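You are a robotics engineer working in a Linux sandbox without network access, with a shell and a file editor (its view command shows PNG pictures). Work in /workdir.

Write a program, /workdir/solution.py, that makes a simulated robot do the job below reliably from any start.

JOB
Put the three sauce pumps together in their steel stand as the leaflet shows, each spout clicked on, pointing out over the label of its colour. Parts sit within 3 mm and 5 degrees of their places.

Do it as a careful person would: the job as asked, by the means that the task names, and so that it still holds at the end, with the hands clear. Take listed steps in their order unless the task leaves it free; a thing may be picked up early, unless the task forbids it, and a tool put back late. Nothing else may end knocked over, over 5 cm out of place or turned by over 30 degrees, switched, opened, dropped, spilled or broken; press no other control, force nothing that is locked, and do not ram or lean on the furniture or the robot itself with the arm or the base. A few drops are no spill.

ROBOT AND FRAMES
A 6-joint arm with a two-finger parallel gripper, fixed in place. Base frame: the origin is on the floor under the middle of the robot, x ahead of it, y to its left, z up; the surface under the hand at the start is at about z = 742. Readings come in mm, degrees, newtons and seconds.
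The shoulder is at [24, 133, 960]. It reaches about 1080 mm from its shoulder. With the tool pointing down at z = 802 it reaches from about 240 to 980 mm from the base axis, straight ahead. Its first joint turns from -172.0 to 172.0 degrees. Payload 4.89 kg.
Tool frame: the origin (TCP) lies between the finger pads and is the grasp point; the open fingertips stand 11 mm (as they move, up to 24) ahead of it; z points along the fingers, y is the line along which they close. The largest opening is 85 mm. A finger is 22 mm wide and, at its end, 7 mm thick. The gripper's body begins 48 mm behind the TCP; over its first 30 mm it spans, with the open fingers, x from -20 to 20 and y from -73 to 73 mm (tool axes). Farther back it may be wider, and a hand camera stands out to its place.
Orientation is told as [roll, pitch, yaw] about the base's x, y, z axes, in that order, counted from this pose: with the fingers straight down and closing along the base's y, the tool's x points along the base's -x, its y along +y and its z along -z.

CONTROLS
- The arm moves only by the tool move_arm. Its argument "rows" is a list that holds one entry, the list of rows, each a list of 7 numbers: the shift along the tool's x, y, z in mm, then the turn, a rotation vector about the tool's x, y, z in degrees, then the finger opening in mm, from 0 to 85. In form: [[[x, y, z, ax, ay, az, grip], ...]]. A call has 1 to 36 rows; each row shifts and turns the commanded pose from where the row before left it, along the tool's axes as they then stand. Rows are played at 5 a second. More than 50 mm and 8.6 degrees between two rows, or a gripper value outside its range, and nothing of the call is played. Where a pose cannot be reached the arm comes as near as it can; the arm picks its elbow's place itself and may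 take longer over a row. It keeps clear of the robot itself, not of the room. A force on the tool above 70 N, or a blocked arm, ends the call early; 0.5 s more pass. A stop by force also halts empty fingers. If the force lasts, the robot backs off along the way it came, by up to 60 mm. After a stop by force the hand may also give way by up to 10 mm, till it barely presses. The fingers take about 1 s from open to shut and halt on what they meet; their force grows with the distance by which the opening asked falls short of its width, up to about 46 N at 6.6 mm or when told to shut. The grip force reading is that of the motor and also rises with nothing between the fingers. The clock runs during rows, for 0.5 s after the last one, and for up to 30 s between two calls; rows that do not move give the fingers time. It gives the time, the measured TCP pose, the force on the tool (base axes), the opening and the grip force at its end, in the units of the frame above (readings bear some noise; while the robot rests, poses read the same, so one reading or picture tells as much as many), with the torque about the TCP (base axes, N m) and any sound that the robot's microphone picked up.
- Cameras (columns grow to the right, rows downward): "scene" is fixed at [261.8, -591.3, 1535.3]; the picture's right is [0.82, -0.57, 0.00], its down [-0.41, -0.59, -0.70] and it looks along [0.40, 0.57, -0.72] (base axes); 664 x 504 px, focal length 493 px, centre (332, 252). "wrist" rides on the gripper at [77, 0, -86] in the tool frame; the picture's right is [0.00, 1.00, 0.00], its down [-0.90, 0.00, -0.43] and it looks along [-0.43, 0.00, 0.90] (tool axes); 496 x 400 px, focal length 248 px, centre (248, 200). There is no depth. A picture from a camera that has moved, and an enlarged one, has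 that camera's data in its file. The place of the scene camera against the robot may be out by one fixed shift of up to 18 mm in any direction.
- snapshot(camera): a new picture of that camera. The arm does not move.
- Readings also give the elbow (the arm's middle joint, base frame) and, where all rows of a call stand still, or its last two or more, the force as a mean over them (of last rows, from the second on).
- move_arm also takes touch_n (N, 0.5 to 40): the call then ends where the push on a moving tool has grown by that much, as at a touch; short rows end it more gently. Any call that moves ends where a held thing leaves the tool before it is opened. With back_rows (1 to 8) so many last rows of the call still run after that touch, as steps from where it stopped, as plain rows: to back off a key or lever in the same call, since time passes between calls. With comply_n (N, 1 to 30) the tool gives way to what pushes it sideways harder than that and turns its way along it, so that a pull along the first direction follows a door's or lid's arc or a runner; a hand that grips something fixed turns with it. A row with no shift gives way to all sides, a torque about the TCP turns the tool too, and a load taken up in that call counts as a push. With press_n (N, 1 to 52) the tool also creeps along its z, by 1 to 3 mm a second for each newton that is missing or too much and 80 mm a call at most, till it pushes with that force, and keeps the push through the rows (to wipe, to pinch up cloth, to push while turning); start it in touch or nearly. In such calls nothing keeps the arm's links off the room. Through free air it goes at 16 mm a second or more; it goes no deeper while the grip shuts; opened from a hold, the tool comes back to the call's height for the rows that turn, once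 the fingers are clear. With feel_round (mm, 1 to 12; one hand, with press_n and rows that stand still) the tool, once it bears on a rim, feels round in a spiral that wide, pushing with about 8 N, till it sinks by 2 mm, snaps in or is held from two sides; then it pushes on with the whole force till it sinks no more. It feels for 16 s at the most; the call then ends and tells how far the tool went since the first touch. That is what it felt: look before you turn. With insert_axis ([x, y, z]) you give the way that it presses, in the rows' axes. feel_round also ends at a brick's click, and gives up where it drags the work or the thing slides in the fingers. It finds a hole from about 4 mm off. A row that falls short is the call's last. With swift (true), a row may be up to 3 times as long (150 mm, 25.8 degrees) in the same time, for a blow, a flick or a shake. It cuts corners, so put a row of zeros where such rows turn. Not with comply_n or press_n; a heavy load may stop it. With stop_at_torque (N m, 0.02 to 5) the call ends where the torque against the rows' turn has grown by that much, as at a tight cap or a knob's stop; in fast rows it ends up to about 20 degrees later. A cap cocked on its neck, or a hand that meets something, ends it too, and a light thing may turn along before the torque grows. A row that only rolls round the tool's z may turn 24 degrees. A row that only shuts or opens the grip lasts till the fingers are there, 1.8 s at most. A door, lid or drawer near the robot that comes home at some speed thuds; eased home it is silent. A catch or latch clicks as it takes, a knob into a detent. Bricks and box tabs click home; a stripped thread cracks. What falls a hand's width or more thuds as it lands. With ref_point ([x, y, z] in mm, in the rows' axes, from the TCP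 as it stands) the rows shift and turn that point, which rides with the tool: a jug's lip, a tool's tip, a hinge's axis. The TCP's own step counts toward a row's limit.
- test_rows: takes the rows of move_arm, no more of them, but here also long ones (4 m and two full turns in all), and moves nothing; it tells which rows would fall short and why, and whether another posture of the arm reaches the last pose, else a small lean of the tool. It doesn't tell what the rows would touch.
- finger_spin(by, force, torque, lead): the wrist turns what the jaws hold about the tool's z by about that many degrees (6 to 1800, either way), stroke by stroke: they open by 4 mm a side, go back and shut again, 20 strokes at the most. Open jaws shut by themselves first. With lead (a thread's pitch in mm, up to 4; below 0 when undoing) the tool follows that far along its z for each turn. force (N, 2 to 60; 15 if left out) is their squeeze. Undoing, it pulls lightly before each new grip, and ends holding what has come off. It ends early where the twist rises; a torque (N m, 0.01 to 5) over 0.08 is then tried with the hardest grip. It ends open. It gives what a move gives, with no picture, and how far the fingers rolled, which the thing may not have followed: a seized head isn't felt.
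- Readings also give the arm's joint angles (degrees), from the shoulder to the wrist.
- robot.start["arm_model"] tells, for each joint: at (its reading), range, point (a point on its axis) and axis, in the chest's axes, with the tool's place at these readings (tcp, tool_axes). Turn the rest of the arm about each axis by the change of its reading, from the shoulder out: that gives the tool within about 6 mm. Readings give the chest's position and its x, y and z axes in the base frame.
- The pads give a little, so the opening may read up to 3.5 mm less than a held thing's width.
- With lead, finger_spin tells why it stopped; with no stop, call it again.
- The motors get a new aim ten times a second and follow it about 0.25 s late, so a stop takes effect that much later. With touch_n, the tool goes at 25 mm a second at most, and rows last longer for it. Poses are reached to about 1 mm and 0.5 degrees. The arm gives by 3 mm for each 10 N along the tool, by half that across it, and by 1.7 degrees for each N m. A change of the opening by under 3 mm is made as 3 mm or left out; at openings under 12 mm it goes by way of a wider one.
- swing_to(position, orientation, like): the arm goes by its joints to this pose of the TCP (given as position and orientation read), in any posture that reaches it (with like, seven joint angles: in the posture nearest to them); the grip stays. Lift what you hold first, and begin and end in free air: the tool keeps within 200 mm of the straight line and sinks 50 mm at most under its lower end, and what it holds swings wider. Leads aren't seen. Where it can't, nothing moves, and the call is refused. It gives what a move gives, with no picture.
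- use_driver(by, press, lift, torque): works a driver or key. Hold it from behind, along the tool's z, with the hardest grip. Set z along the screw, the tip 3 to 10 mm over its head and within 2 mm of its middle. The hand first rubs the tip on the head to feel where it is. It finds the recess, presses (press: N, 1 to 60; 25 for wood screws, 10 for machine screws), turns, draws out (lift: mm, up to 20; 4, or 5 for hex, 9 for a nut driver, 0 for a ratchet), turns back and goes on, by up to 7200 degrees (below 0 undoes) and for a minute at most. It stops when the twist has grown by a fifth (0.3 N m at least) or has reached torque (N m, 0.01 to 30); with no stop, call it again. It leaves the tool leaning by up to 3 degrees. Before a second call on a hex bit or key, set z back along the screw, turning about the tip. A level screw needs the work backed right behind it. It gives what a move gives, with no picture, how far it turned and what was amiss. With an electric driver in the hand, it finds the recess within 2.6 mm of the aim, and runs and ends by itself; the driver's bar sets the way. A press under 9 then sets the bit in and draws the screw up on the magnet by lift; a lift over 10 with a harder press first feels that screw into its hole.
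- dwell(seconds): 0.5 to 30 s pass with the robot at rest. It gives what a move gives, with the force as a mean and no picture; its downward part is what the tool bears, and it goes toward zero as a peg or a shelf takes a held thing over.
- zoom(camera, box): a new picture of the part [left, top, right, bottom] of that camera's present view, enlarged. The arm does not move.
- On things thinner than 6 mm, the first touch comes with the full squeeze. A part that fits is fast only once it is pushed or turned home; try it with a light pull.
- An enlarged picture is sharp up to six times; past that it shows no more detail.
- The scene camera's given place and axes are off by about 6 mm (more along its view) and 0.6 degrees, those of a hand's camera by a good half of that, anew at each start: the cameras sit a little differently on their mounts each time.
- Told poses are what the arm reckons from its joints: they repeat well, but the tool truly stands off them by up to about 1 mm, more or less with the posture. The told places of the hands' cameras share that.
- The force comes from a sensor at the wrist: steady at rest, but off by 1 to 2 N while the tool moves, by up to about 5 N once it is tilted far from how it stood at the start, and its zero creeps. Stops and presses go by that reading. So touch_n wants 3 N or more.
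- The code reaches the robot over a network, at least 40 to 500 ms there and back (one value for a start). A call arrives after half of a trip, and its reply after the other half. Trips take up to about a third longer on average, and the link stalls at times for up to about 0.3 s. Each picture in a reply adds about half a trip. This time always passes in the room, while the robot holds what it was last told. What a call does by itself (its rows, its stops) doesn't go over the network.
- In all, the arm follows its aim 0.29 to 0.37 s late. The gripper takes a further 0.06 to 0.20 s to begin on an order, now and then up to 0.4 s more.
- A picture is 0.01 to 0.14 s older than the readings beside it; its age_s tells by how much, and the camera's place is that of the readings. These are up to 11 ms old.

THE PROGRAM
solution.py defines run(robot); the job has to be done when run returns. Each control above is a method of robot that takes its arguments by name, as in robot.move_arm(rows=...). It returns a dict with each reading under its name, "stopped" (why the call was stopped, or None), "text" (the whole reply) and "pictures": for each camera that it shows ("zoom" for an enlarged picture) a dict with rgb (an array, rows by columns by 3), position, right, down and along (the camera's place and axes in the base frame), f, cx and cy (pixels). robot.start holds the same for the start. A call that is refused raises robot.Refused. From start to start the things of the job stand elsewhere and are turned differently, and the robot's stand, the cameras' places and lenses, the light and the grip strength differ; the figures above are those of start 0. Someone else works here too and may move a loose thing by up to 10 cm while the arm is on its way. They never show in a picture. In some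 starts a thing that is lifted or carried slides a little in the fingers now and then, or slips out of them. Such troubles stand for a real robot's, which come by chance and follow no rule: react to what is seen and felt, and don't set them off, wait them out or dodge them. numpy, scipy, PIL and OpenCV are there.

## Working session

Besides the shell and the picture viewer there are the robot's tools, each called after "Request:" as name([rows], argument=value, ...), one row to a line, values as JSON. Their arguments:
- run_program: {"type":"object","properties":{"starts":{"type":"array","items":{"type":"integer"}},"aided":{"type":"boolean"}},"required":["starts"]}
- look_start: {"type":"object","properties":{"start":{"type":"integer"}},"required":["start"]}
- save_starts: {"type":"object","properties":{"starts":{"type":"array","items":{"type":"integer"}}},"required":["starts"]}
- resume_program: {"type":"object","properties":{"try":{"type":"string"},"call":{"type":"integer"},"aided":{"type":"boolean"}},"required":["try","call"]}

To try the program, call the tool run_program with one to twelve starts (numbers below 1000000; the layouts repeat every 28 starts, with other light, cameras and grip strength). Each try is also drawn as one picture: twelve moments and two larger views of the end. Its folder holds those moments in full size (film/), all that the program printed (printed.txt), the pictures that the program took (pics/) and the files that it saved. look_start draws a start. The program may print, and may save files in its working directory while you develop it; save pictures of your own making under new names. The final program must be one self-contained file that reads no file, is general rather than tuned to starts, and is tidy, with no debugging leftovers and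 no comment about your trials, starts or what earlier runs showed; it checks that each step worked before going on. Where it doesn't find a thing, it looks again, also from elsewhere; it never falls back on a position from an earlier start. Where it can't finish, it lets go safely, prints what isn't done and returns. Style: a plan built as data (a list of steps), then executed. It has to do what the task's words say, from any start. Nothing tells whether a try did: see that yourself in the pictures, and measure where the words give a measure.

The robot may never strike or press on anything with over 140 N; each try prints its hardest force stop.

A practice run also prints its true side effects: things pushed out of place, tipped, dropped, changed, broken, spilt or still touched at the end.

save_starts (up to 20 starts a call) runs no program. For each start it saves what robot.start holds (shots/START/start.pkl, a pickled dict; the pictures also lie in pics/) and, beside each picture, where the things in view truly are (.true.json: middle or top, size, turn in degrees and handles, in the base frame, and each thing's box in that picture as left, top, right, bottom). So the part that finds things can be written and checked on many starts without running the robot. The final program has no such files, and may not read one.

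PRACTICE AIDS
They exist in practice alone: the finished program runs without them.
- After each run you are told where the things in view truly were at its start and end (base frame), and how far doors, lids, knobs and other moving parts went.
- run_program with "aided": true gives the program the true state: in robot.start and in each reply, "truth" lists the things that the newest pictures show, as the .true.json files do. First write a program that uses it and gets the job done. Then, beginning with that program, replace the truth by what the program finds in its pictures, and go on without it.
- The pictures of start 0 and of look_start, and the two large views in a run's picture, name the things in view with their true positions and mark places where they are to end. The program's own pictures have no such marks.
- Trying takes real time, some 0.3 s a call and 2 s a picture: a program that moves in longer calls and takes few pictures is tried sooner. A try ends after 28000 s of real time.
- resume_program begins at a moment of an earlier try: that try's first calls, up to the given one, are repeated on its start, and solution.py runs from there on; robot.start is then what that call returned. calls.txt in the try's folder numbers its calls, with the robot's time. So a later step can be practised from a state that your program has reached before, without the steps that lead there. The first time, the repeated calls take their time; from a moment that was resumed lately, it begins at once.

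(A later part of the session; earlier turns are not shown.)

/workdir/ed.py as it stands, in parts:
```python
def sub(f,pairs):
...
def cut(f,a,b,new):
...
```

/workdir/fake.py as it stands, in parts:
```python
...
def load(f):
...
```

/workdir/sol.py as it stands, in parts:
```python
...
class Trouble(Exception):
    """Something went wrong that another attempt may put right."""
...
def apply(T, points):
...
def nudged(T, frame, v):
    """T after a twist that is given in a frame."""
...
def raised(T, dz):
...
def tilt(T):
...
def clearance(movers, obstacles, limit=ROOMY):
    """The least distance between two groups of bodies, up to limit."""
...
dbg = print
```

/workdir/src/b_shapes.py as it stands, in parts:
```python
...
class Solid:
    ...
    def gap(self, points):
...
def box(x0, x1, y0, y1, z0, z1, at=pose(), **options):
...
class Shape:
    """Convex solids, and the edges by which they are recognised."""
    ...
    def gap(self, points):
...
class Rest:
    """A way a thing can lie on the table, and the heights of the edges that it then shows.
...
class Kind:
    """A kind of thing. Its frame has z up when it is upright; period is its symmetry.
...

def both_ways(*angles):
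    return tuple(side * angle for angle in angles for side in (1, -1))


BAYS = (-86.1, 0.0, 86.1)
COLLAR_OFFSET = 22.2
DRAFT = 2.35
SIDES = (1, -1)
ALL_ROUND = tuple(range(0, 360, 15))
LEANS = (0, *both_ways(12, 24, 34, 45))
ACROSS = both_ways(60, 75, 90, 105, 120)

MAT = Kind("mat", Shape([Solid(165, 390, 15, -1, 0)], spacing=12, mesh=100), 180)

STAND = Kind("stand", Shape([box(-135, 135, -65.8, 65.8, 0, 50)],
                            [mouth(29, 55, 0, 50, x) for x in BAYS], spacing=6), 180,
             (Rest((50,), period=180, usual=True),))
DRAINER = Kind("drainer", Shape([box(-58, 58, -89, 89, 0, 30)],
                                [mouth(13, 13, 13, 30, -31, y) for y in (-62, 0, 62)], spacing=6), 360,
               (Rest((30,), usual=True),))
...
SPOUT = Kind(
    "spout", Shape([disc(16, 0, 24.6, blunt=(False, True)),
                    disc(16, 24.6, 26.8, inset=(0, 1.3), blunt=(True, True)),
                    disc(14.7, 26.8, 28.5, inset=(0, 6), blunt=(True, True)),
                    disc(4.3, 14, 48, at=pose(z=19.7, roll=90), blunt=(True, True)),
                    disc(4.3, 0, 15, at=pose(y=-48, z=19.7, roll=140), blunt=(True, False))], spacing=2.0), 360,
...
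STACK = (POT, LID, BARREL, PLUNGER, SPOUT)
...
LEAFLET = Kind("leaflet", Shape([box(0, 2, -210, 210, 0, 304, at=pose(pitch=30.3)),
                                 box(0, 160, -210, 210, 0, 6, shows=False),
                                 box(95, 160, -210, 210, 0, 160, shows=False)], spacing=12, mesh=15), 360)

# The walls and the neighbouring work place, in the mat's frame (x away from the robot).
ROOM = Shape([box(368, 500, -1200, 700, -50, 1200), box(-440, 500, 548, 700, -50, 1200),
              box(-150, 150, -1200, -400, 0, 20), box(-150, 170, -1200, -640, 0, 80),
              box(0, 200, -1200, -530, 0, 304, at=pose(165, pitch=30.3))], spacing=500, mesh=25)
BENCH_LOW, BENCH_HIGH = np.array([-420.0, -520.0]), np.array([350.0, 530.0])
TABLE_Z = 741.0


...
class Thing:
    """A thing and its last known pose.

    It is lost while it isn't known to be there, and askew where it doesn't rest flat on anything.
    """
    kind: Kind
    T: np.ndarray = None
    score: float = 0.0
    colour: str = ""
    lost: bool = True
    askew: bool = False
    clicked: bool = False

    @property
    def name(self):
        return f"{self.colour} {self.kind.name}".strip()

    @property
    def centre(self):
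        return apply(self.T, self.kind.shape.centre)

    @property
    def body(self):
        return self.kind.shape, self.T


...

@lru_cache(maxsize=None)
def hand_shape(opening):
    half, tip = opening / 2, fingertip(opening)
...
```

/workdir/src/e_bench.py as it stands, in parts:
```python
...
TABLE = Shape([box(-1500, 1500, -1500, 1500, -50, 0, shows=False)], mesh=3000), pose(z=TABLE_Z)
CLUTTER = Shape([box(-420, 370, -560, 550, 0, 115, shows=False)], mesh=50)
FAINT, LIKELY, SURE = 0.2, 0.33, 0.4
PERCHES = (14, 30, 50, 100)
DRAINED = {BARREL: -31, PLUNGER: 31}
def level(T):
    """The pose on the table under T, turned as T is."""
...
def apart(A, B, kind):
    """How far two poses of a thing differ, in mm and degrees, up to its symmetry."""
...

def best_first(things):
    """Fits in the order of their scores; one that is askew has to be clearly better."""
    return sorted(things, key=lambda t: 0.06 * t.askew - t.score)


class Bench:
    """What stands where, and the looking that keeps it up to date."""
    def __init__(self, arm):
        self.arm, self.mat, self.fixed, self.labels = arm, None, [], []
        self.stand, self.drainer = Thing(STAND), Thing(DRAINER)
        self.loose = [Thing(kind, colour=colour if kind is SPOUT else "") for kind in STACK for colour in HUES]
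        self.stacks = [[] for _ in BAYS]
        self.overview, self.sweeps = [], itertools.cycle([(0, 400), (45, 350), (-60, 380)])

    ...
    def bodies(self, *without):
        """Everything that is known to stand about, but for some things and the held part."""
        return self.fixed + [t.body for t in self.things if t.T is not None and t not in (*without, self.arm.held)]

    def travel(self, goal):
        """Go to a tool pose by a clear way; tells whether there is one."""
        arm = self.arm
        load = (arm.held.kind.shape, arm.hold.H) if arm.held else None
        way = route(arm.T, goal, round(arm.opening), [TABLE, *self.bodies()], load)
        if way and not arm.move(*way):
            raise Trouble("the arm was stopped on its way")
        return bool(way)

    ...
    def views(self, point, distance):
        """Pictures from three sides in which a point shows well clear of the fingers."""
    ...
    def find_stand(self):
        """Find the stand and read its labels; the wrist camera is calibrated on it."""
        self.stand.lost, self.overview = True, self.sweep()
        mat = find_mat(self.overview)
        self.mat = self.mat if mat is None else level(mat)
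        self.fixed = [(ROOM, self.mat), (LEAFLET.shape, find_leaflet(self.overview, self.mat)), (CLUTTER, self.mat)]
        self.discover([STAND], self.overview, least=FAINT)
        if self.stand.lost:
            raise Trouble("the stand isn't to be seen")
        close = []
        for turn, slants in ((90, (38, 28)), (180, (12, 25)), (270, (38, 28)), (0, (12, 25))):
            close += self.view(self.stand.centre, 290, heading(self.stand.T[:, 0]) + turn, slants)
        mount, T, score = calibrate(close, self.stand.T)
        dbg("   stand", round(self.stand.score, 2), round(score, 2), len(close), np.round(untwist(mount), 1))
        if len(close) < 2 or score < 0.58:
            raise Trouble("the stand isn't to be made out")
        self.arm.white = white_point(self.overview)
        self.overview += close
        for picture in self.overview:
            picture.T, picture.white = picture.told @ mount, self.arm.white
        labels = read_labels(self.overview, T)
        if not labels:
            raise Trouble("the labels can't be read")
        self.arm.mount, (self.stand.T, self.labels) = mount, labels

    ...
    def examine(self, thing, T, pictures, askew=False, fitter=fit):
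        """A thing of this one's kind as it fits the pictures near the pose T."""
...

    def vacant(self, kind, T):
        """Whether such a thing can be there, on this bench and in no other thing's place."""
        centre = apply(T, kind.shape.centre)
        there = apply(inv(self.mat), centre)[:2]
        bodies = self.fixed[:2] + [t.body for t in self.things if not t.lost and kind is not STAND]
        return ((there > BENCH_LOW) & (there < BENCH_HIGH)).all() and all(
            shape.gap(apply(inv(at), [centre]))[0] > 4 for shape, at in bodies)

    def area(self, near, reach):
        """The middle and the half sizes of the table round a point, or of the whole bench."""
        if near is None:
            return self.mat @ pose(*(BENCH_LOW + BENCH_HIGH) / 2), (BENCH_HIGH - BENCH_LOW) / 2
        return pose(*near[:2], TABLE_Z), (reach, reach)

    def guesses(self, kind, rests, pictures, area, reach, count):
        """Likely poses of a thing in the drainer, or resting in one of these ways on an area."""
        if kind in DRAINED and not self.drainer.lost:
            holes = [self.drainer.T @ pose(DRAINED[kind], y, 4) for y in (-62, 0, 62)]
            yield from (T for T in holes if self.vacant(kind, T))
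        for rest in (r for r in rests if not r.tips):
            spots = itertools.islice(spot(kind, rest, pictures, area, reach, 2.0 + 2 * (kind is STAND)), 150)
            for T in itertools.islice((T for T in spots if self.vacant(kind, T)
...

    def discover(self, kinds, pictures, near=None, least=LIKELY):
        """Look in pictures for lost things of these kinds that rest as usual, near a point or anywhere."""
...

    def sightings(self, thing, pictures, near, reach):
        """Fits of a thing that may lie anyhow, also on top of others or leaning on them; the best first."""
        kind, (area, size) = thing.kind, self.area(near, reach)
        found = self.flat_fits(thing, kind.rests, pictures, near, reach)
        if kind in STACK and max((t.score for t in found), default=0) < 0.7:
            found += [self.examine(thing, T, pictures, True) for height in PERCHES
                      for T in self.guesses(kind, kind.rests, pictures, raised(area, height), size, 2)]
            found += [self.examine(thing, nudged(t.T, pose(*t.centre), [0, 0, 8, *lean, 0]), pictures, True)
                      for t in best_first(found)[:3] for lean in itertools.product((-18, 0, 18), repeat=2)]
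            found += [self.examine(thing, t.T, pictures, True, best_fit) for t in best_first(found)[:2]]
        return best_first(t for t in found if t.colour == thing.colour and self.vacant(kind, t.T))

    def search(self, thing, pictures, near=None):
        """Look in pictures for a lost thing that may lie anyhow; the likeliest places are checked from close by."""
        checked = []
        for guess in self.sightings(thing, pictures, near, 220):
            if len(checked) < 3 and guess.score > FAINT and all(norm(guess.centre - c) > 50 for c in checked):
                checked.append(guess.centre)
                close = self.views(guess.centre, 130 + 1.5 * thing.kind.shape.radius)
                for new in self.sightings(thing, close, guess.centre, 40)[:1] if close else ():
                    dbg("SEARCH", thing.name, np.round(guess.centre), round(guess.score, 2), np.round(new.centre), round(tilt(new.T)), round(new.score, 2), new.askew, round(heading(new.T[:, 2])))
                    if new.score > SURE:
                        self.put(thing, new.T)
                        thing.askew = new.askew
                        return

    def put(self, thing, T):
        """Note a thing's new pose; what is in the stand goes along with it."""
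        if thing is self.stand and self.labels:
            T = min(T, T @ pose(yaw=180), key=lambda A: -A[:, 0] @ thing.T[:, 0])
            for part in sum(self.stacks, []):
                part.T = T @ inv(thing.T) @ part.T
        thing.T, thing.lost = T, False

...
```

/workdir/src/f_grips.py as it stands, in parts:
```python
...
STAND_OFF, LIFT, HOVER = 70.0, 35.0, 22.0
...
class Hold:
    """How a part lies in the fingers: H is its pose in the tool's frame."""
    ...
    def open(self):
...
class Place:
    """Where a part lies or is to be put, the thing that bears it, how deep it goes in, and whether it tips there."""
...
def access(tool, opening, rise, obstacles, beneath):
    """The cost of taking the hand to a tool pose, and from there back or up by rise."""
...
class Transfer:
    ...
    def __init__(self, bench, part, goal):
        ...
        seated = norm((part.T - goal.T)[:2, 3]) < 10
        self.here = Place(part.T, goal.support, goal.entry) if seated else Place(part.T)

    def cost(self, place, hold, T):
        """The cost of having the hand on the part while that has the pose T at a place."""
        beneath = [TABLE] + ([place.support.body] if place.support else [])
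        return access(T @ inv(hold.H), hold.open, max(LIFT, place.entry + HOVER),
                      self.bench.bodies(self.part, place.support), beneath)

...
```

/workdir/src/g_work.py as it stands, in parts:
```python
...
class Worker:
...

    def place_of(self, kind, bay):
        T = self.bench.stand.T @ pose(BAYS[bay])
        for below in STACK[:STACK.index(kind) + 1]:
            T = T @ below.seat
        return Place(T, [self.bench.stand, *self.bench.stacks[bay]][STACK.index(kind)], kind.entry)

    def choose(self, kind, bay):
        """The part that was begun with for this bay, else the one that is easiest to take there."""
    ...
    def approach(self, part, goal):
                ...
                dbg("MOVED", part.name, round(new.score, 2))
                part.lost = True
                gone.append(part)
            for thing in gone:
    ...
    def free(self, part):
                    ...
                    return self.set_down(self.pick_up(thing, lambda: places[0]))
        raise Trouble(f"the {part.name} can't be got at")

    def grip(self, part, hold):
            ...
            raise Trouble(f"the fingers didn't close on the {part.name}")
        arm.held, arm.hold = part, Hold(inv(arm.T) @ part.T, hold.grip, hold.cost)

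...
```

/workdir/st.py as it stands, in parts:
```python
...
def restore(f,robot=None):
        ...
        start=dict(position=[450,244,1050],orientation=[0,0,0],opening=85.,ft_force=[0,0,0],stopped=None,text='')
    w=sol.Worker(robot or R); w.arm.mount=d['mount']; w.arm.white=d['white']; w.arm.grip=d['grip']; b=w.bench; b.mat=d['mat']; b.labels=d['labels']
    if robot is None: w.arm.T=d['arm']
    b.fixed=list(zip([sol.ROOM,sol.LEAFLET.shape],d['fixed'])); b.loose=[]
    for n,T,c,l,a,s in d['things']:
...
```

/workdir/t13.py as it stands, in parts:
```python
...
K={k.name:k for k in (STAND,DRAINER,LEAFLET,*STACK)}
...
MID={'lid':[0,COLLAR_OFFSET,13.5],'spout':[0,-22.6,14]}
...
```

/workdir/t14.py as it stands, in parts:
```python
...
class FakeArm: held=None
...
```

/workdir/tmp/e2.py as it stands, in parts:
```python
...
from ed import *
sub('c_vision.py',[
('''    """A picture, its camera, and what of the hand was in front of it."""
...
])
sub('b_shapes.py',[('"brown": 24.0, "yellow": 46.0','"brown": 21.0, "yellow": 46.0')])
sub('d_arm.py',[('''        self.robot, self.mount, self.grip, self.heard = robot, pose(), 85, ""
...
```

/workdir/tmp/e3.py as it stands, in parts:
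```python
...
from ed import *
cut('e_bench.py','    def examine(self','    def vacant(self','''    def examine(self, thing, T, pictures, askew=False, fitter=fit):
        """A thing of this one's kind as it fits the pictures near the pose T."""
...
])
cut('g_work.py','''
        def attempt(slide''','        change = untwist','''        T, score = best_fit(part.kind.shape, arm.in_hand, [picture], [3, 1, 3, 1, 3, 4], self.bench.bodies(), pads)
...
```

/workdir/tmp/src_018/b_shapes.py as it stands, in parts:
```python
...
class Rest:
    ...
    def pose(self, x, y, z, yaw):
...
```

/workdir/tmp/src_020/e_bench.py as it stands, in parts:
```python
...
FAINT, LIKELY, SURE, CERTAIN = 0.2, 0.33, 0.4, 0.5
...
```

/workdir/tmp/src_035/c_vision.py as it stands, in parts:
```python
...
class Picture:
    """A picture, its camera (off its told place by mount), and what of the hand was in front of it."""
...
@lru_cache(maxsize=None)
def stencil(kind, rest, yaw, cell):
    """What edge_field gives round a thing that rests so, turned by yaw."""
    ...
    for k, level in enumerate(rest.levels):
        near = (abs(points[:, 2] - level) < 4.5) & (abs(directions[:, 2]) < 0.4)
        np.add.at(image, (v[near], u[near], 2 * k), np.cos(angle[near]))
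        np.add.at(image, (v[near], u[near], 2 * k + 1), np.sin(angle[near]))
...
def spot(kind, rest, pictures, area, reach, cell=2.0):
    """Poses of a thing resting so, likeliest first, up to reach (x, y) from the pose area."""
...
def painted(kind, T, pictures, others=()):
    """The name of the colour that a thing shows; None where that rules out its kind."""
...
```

View /workdir/tmp/m.png

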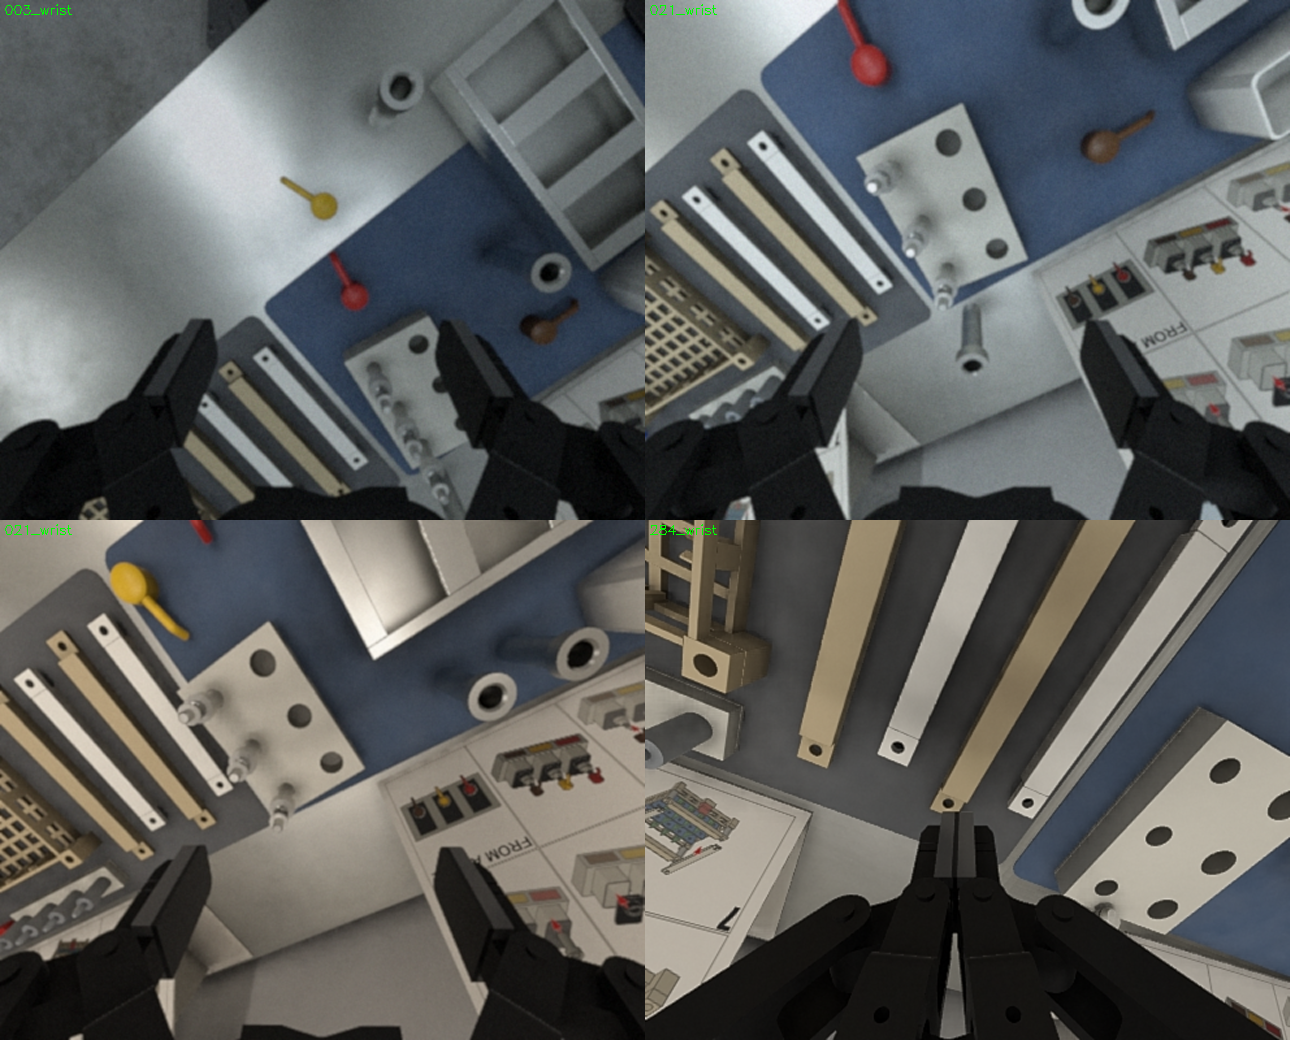

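```bash
cd /workdir; python - <<'E'
from ed import *
sub('b_shapes.py',[
('''# The walls and the neighbouring work place, in the mat's frame (x away from the robot).
ROOM = Shape([box(368, 500, -1200, 700, -50, 1200), box(-440, 500, 548, 700, -50, 1200),
              box(-150, 150, -1200, -400, 0, 20), box(-150, 170, -1200, -640, 0, 80),
              box(0, 200, -1200, -530, 0, 304, at=pose(165, pitch=30.3))], spacing=500, mesh=25)
BENCH_LOW, BENCH_HIGH = np.array([-420.0, -520.0]), np.array([350.0, 530.0])
''','''# The walls and the neighbouring work place, in the mat's frame (x away from the robot).
ROOM = Shape([box(368, 500, -1200, 700, -50, 1200), box(-440, 500, 548, 700, -50, 1200),
              box(-150, 170, -1200, -640, 0, 80), box(0, 200, -1200, -530, 0, 304, at=pose(165, pitch=30.3))],
             spacing=500, mesh=25)
BARS = Kind("bars", Shape([box(-150, 150, -640, -400, 0, 20, shows=False)], mesh=25), 360)
BENCH_LOW, BENCH_HIGH = np.array([-420.0, -620.0]), np.array([360.0, 540.0])
'''),
('''    It is lost while it isn't known to be there, and askew where it doesn't rest flat on anything.
    """''','''    It is lost while it isn't known to be there, and askew where it doesn't rest flat on the table.
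    sighted lists the poses that searches have given since it was last in the hand.
    """'''),
('''    clicked: bool = False
''','''    clicked: bool = False
    sighted: list = field(default_factory=list)
'''),
('''def both_ways(*angles):
    return tuple(side * angle for angle in angles for side in (1, -1))
''','''def both_ways(*angles):
    return tuple(side * angle for angle in angles for side in (1, -1))


def leanings(kind):
    """Ways in which a thing may lean on another, with one end on the table."""
    if kind.period:
        attitudes = [pose(roll=roll, pitch=pitch) @ rest.attitude for rest in kind.rests if not rest.tips
                     for angle in both_ways(15, 30) for roll, pitch in ((angle, 0), (0, angle))]
    else:
        attitudes = [pose(pitch=angle) for angle in range(18, 160, 14)]
    heights = [np.ptp(apply(A, kind.shape.corners)[:, 2]) for A in attitudes]
    return [Rest(tuple(np.arange(8, height + 4, 9)), A) for A, height in zip(attitudes, heights)]
'''),
])
sub('c_vision.py',[('''@lru_cache(maxsize=None)
def stencil(''','''def stencil('''),
('''        near = (abs(points[:, 2] - level) < 4.5) & (abs(directions[:, 2]) < 0.4)
''','''        near = (abs(points[:, 2] - level) < 4.5) & (abs(directions[:, 2]) < 0.85)
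''')])
sub('e_bench.py',[
('FAINT, LIKELY, SURE = 0.2, 0.33, 0.4\nPERCHES = (14, 30, 50, 100)','FAINT, LIKELY, SURE, CERTAIN = 0.2, 0.33, 0.4, 0.55\nPERCHES = (3, 14, 30, 50, 100)'),
('''def best_first(things):
    """Fits in the order of their scores; one that is askew has to be clearly better."""
    return sorted(things, key=lambda t: 0.06 * t.askew - t.score)
''','''def best_first(things, doubt=lambda thing: 0):
    """Fits in the order of their scores; one that is askew has to be clearly better."""
    return sorted(things, key=lambda t: 0.06 * t.askew + doubt(t) - t.score)
'''),
("self.stand, self.drainer = Thing(STAND), Thing(DRAINER)","self.stand, self.drainer, self.bars = Thing(STAND), Thing(DRAINER), Thing(BARS, lost=False)"),
('''        return self.fixed + [t.body for t in self.things if t.T is not None and t not in (*without, self.arm.held)]
''','''        return self.fixed + [t.body for t in (*self.things, self.bars)
                             if t.T is not None and t not in (*without, self.arm.held)]

    def seat(self, kind, bay):
        """The pose that a part is to have in a bay."""
        T = self.stand.T @ pose(BAYS[bay])
        for below in STACK[:STACK.index(kind) + 1]:
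            T = T @ below.seat
        return T

    def sockets(self, kind):
        """The poses of such a thing in the drainer's holes and on the free seats in the stand."""
        holes = [self.drainer.T @ pose(DRAINED[kind], y, 4) for y in (-62, 0, 62)
                 if kind in DRAINED and not self.drainer.lost]
        return holes, [self.seat(kind, bay) for bay, stack in enumerate(self.stacks)
                       if kind in STACK and len(stack) == STACK.index(kind)]
'''),
('''        self.mat = self.mat if mat is None else level(mat)
''','''        self.mat = self.bars.T = self.mat if mat is None else level(mat)
'''),
])
cut('e_bench.py','    def vacant(self','    def area(','''    def vacant(self, kind, T, askew=False):
        """Whether such a thing can be there, on this bench and in no other thing's place."""
        centre = apply(T, kind.shape.centre)
        there = apply(inv(self.mat), centre)[:2]
        things = [t for t in self.things if not t.lost and kind is not STAND] + [self.bars] * (not askew)
        return ((there > BENCH_LOW) & (there < BENCH_HIGH)).all() and all(
            shape.gap(apply(inv(at), [centre]))[0] > 4 for shape, at in self.fixed[:2] + [t.body for t in things])

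    def credible(self, new):
        """Whether a fit is at a free seat, or else on a vacant place where something bears it."""
        if any(apart(seat, new.T, new.kind)[0] < 25 for seat in self.seats(new.kind)):
            return True
        bearers = [TABLE] + [t.body for t in (*self.things, self.bars) if not t.lost]
        return (self.vacant(new.kind, new.T, new.askew) and clearance([new.body], [TABLE, *self.fixed]) > -8
                and clearance([(new.kind.shape, raised(new.T, -8))], bearers) < 0)

''')
cut('e_bench.py','    def sockets(','    def travel(','''    def seats(self, kind):
        """The seats that are ready for a part of this kind."""
        return [self.seat(kind, bay) for bay, stack in enumerate(self.stacks)
                if kind in STACK and len(stack) == STACK.index(kind)]

''')
cut('e_bench.py','    def guesses(self','    def discover(','''    def guesses(self, kind, rest, pictures, near, reach, height=None):
        """Likely poses of a thing that rests so on the table; or, askew, so much above it."""
        area, size = self.area(near, reach)
        cell = 4.0 if kind is STAND else 2.0 if height is None else 3.0
        spots = itertools.islice(spot(kind, rest, pictures, raised(area, height or 0), size, cell), 150)
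        for T in itertools.islice((T for T in spots if self.vacant(kind, T, height is not None)
                                   and painted(kind, T, pictures) is not None), 6 if height is None else 2):
            yield T
            if rest.period == 360 and kind is not SPOUT and height is None:
                yield nudged(T, pose(*apply(T, kind.shape.centre)), [0, 0, 0, 0, 0, 180])

    def flat_fits(self, thing, rests, pictures, near, reach):
        """Fits of a thing in the drainer or on the table; those that lie on their side get a second look."""
        kind = thing.kind
        starts = [T for rest in rests for T in self.guesses(kind, rest, pictures, near, reach)]
        if kind in DRAINED and not self.drainer.lost:
            holes = [self.drainer.T @ pose(DRAINED[kind], y, 4) for y in (-62, 0, 62)]
            starts += [T for T in holes if self.vacant(kind, T)]
        found = [self.examine(thing, T, pictures) for T in starts]
        lying = best_first(t for t in found if abs(tilt(t.T) - 90) < 45 and t.score > FAINT / 2)
        return found + [self.examine(thing, t.T, pictures, fitter=best_fit) for t in lying[:4]]

''')
cut('e_bench.py','    def sightings(','    def put(','''    def sightings(self, thing, pictures, near, reach):
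        """Fits of a thing that may lie anyhow, also on top of others or leaning on them; the best first."""
        def ranked():
            return best_first((t for t in found if t.colour == thing.colour and self.credible(t)
                               and (near is None or abs(t.centre - near)[:2].max() < reach + 30)), thing.doubt)

        kind, rests = thing.kind, [rest for rest in thing.kind.rests if not rest.tips]
        found = self.flat_fits(thing, rests, pictures, near, reach)
        if kind in STACK and not any(t.score - thing.doubt(t) > CERTAIN for t in ranked()):
            ways = [*itertools.product(rests, PERCHES), *itertools.product(leanings(kind), [0])]
            starts = [T for rest, height in ways for T in self.guesses(kind, rest, pictures, near, reach, height)]
            found += [self.examine(thing, T, pictures, True) for T in starts + self.seats(kind)]
            found += [self.examine(thing, t.T, pictures, True, best_fit) for t in ranked()[:3]]
        return ranked()

    def search(self, thing, pictures, near=None):
        """Look in pictures for a lost thing that may lie anyhow; the likeliest places are checked from close by."""
        checked, found = [], []
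        for guess in self.sightings(thing, pictures, near, 220):
            if len(checked) == 3 or any(t.score - thing.doubt(t) > CERTAIN for t in found):
                break
            if guess.score > FAINT and all(norm(guess.centre - c) > 50 for c in checked):
                checked.append(guess.centre)
                close = self.views(guess.centre, 130 + 1.5 * thing.kind.shape.radius)
                found += self.sightings(thing, close, guess.centre, 40)[:1] if close else []
                dbg("SEARCH", thing.name, np.round(guess.centre), round(guess.score, 2), *[(np.round(new.centre), round(tilt(new.T)), round(float(new.score), 2), new.askew) for new in found[-1:]])
        for new in best_first(found, thing.doubt)[:1]:
            if new.score - thing.doubt(new) > SURE:
                self.put(thing, new.T)
                thing.askew = new.askew
                thing.sighted.append(new.T)

''')
sub('b_shapes.py',[('''    @property
    def body(self):
        return self.kind.shape, self.T
''','''    @property
    def body(self):
        return self.kind.shape, self.T

    def doubt(self, new):
        """How much it tells against a fit that earlier searches gave the same, and it led nowhere."""
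        return 0.06 * sum(norm(apply(T, self.kind.shape.centre) - new.centre) < 15 and tilt(inv(T) @ new.T) < 15
                          for T in self.sighted)
''')])
cut('g_work.py','    def place_of(','    def choose(','''    def place_of(self, kind, bay):
        bench = self.bench
        return Place(bench.seat(kind, bay), [bench.stand, *bench.stacks[bay]][STACK.index(kind)], kind.entry)

''')
sub('g_work.py',[('''        raise Trouble(f"the {part.name} can't be got at")''','''        part.lost = True
        raise Trouble(f"the {part.name} can't be got at")'''),
('''        arm.held, arm.hold = part, Hold(inv(arm.T) @ part.T, hold.grip, hold.cost)''','''        arm.held, arm.hold, part.sighted = part, Hold(inv(arm.T) @ part.T, hold.grip, hold.cost), []''')])
sub('f_grips.py',[('''        return access(T @ inv(hold.H), hold.open, max(LIFT, place.entry + HOVER),
                      self.bench.bodies(self.part, place.support), beneath)''','''        obstacles = self.bench.bodies(self.part, place.support, *self.amid * (place is self.here))
        return access(T @ inv(hold.H), hold.open, max(LIFT, place.entry + HOVER), obstacles, beneath)'''),
('''if seated else Place(part.T)
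''','''if seated else Place(part.T)
        self.amid = [bench.bars] if part.askew and clearance([part.body], [bench.bars.body]) < 5 else []
''')])
s=open('st.py').read().replace("b.fixed=list(zip","b.bars.T=b.mat; b.fixed=list(zip"); open('st.py','w').write(s)
s=open('t14.py').read().replace("b.mat=d['mat'];","b.mat=b.bars.T=d['mat'];"); open('t14.py','w').write(s)
E
sh build.sh; cat > t26.py <<'E'
"""offline search test: python t26.py cases.pkl [indices]"""
from t14 import *
import cv2
def pic(p):
    d=dict(p['data'])
    if 'png' in d: d['rgb']=cv2.imdecode(d['png'],1)
    q=Picture(d,pose(),p['white'],(hand_shape(p['opening']),p['handT'])); q.rgb=d['rgb']; return q
def bench(d):
    b=Bench(FakeArm()); b.mat=b.bars.T=d['mat']; b.fixed=[(ROOM,d['fixed'][0]),(LEAFLET.shape,d['fixed'][1])]; b.labels=['a']
    T=[Thing(K[n],t,colour=c,lost=l) for n,c,t,l,_ in d['things']]
    b.stand,b.drainer,b.loose=T[0],T[1],T[2:]
    for k in STACK:
        for bay in range(3):
            for t in b.loose:
                if t.kind is k and not t.lost and apart(b.seat(k,bay),t.T,k)[0]<8: b.loose.remove(t); b.stacks[bay].append(t)
    return b,[t for t,x in zip(T,d['things']) if x[4]][0]
def true(d,b,th):
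    known=[t for t in b.things if t.kind is th.kind and not t.lost]
    return [t for t in d['truth'] if t['name'].split()[-1]==d['kind'] and d['colour'] in t['name'] and all(norm(apply(k.T,MID.get(d['kind'],k.kind.shape.centre))-t['centre'])>12 for k in known)]
if __name__=='__main__':
    S=pickle.load(open(sys.argv[1],'rb'))
    for n in map(int,sys.argv[2:]) if sys.argv[2:] else range(len(S)):
        d=S[n]; b,th=bench(d); P=[pic(p) for p in d['pics']]; t0=time.time()
        r=b.sightings(th,P,d['near'],d['reach']); o=[]
        for t in r:
            if len(o)<3 and all(norm(t.centre-x.centre)>30 for x in o): o.append(t)
        print(n,d['kind'],d['reach'],'%.0fs'%(time.time()-t0),*[(*np.round(apply(t.T,MID.get(d['kind'],t.kind.shape.centre))).astype(int).tolist(),round(tilt(t.T)),round(float(t.score),2),int(t.askew)) for t in o],'TRUE',*[(*map(int,t['centre']),t['tilt']) for t in true(d,b,th)][-2:],flush=True)
E
(python t26.py tmp/s36.pkl 0 2 3 4 5 > tmp/a.txt & python t26.py tmp/s36.pkl 6 8 9 12 14 > tmp/b.txt; wait); cat tmp/a.txt tmp/b.txt
```

```text
0 plunger 220 30s (888, -326, 798, 1, 0.5, 0) (995, -135, 781, 44, 0.53, 1) (984, -173, 758, 107, 0.52, 1) TRUE (888, -325, 798, 0) (888, -325, 798, 0)
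2 plunger 220 35s (952, -317, 764, 113, 0.69, 1) (980, -163, 768, 116, 0.58, 1) (984, -128, 762, 109, 0.49, 1) TRUE (951, -317, 765, 113) (951, -317, 765, 113)
3 plunger 40 20s (998, -150, 778, 44, 0.38, 1) (985, -90, 758, 93, 0.38, 1) (957, -76, 753, 86, 0.31, 0) TRUE (951, -317, 765, 113) (951, -317, 765, 113)
4 plunger 40 16s (812, -525, 759, 102, 0.28, 1) (832, -526, 782, 144, 0.21, 1) (830, -475, 764, 90, 0.21, 1) TRUE (951, -317, 765, 113) (951, -317, 765, 113)
5 plunger 220 30s (985, -159, 758, 112, 0.72, 1) (809, -529, 754, 83, 0.32, 1) (1007, -127, 778, 129, 0.32, 1) TRUE (951, -317, 765, 113) (951, -317, 765, 113)
6 plunger 40 22s (961, -74, 754, 92, 0.61, 1) (980, -139, 784, 143, 0.36, 1) (982, -102, 762, 112, 0.3, 1) TRUE (951, -317, 765, 113) (951, -317, 765, 113)
8 plunger 40 16s (810, -525, 756, 95, 0.28, 1) (846, -474, 767, 116, 0.25, 1) (850, -517, 751, 90, 0.23, 1) TRUE (951, -317, 765, 113) (951, -317, 765, 113)
9 plunger 220 29s (984, -160, 758, 111, 0.71, 1) (883, -152, 765, 69, 0.33, 1) (962, -119, 794, 0, 0.24, 0) TRUE (951, -317, 765, 113) (951, -317, 765, 113)
12 plunger 40 18s (926, -312, 786, 46, 0.26, 1) (886, -326, 796, 1, 0.23, 1) (919, -304, 754, 86, 0.16, 0) TRUE (951, -317, 765, 113) (951, -317, 765, 113)
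14 plunger 40 24s (983, -152, 761, 117, 0.36, 1) (959, -105, 753, 86, 0.3, 0) (988, -79, 753, 89, 0.32, 1) TRUE (951, -317, 765, 113) (951, -317, 765, 113)
```

```bash
cd /workdir && ls && cat build.sh && wc -l src/*.py && ls runs | tail -5
```

```text
__pycache__
build.sh
crop.py
dev.py
drops.py
ed.py
fake.py
final.py
flt.sh
hook.py
hook2.py
hook3.py
hook4.py
inject.py
judge.py
lg.py
mont.py
o1.py
o2.py
opt.py
pics
rec.py
res.py
rp.py
runs
shots
sol.py
solution.py
src
st.py
start0
t1.py
t10.py
t11.py
t12.py
t13.py
t14.py
t15.py
t16.py
t17.py
t18.py
t19.py
t2.py
t20.py
t21.py
t22.py
t23.py
t24.py
t25.py
t26.py
t3.py
t4.py
t5.py
t6.py
t7.py
t8.py
t9.py
tmp
tune.py
vis.py
wrap.py
yawlog.py
cd /workdir; cat src/[a-z]_*.py > sol.py; grep -v '^\s*dbg(' sol.py > final.py; printf '\n\ndbg = print\n' >> sol.py
   79 src/a_head.py
  349 src/b_shapes.py
  295 src/c_vision.py
  200 src/d_arm.py
  280 src/e_bench.py
  233 src/f_grips.py
  383 src/g_work.py
   56 src/h_plan.py
 1875 total
033_start100
034_start100
035_start100
036_start100
037_start102
```

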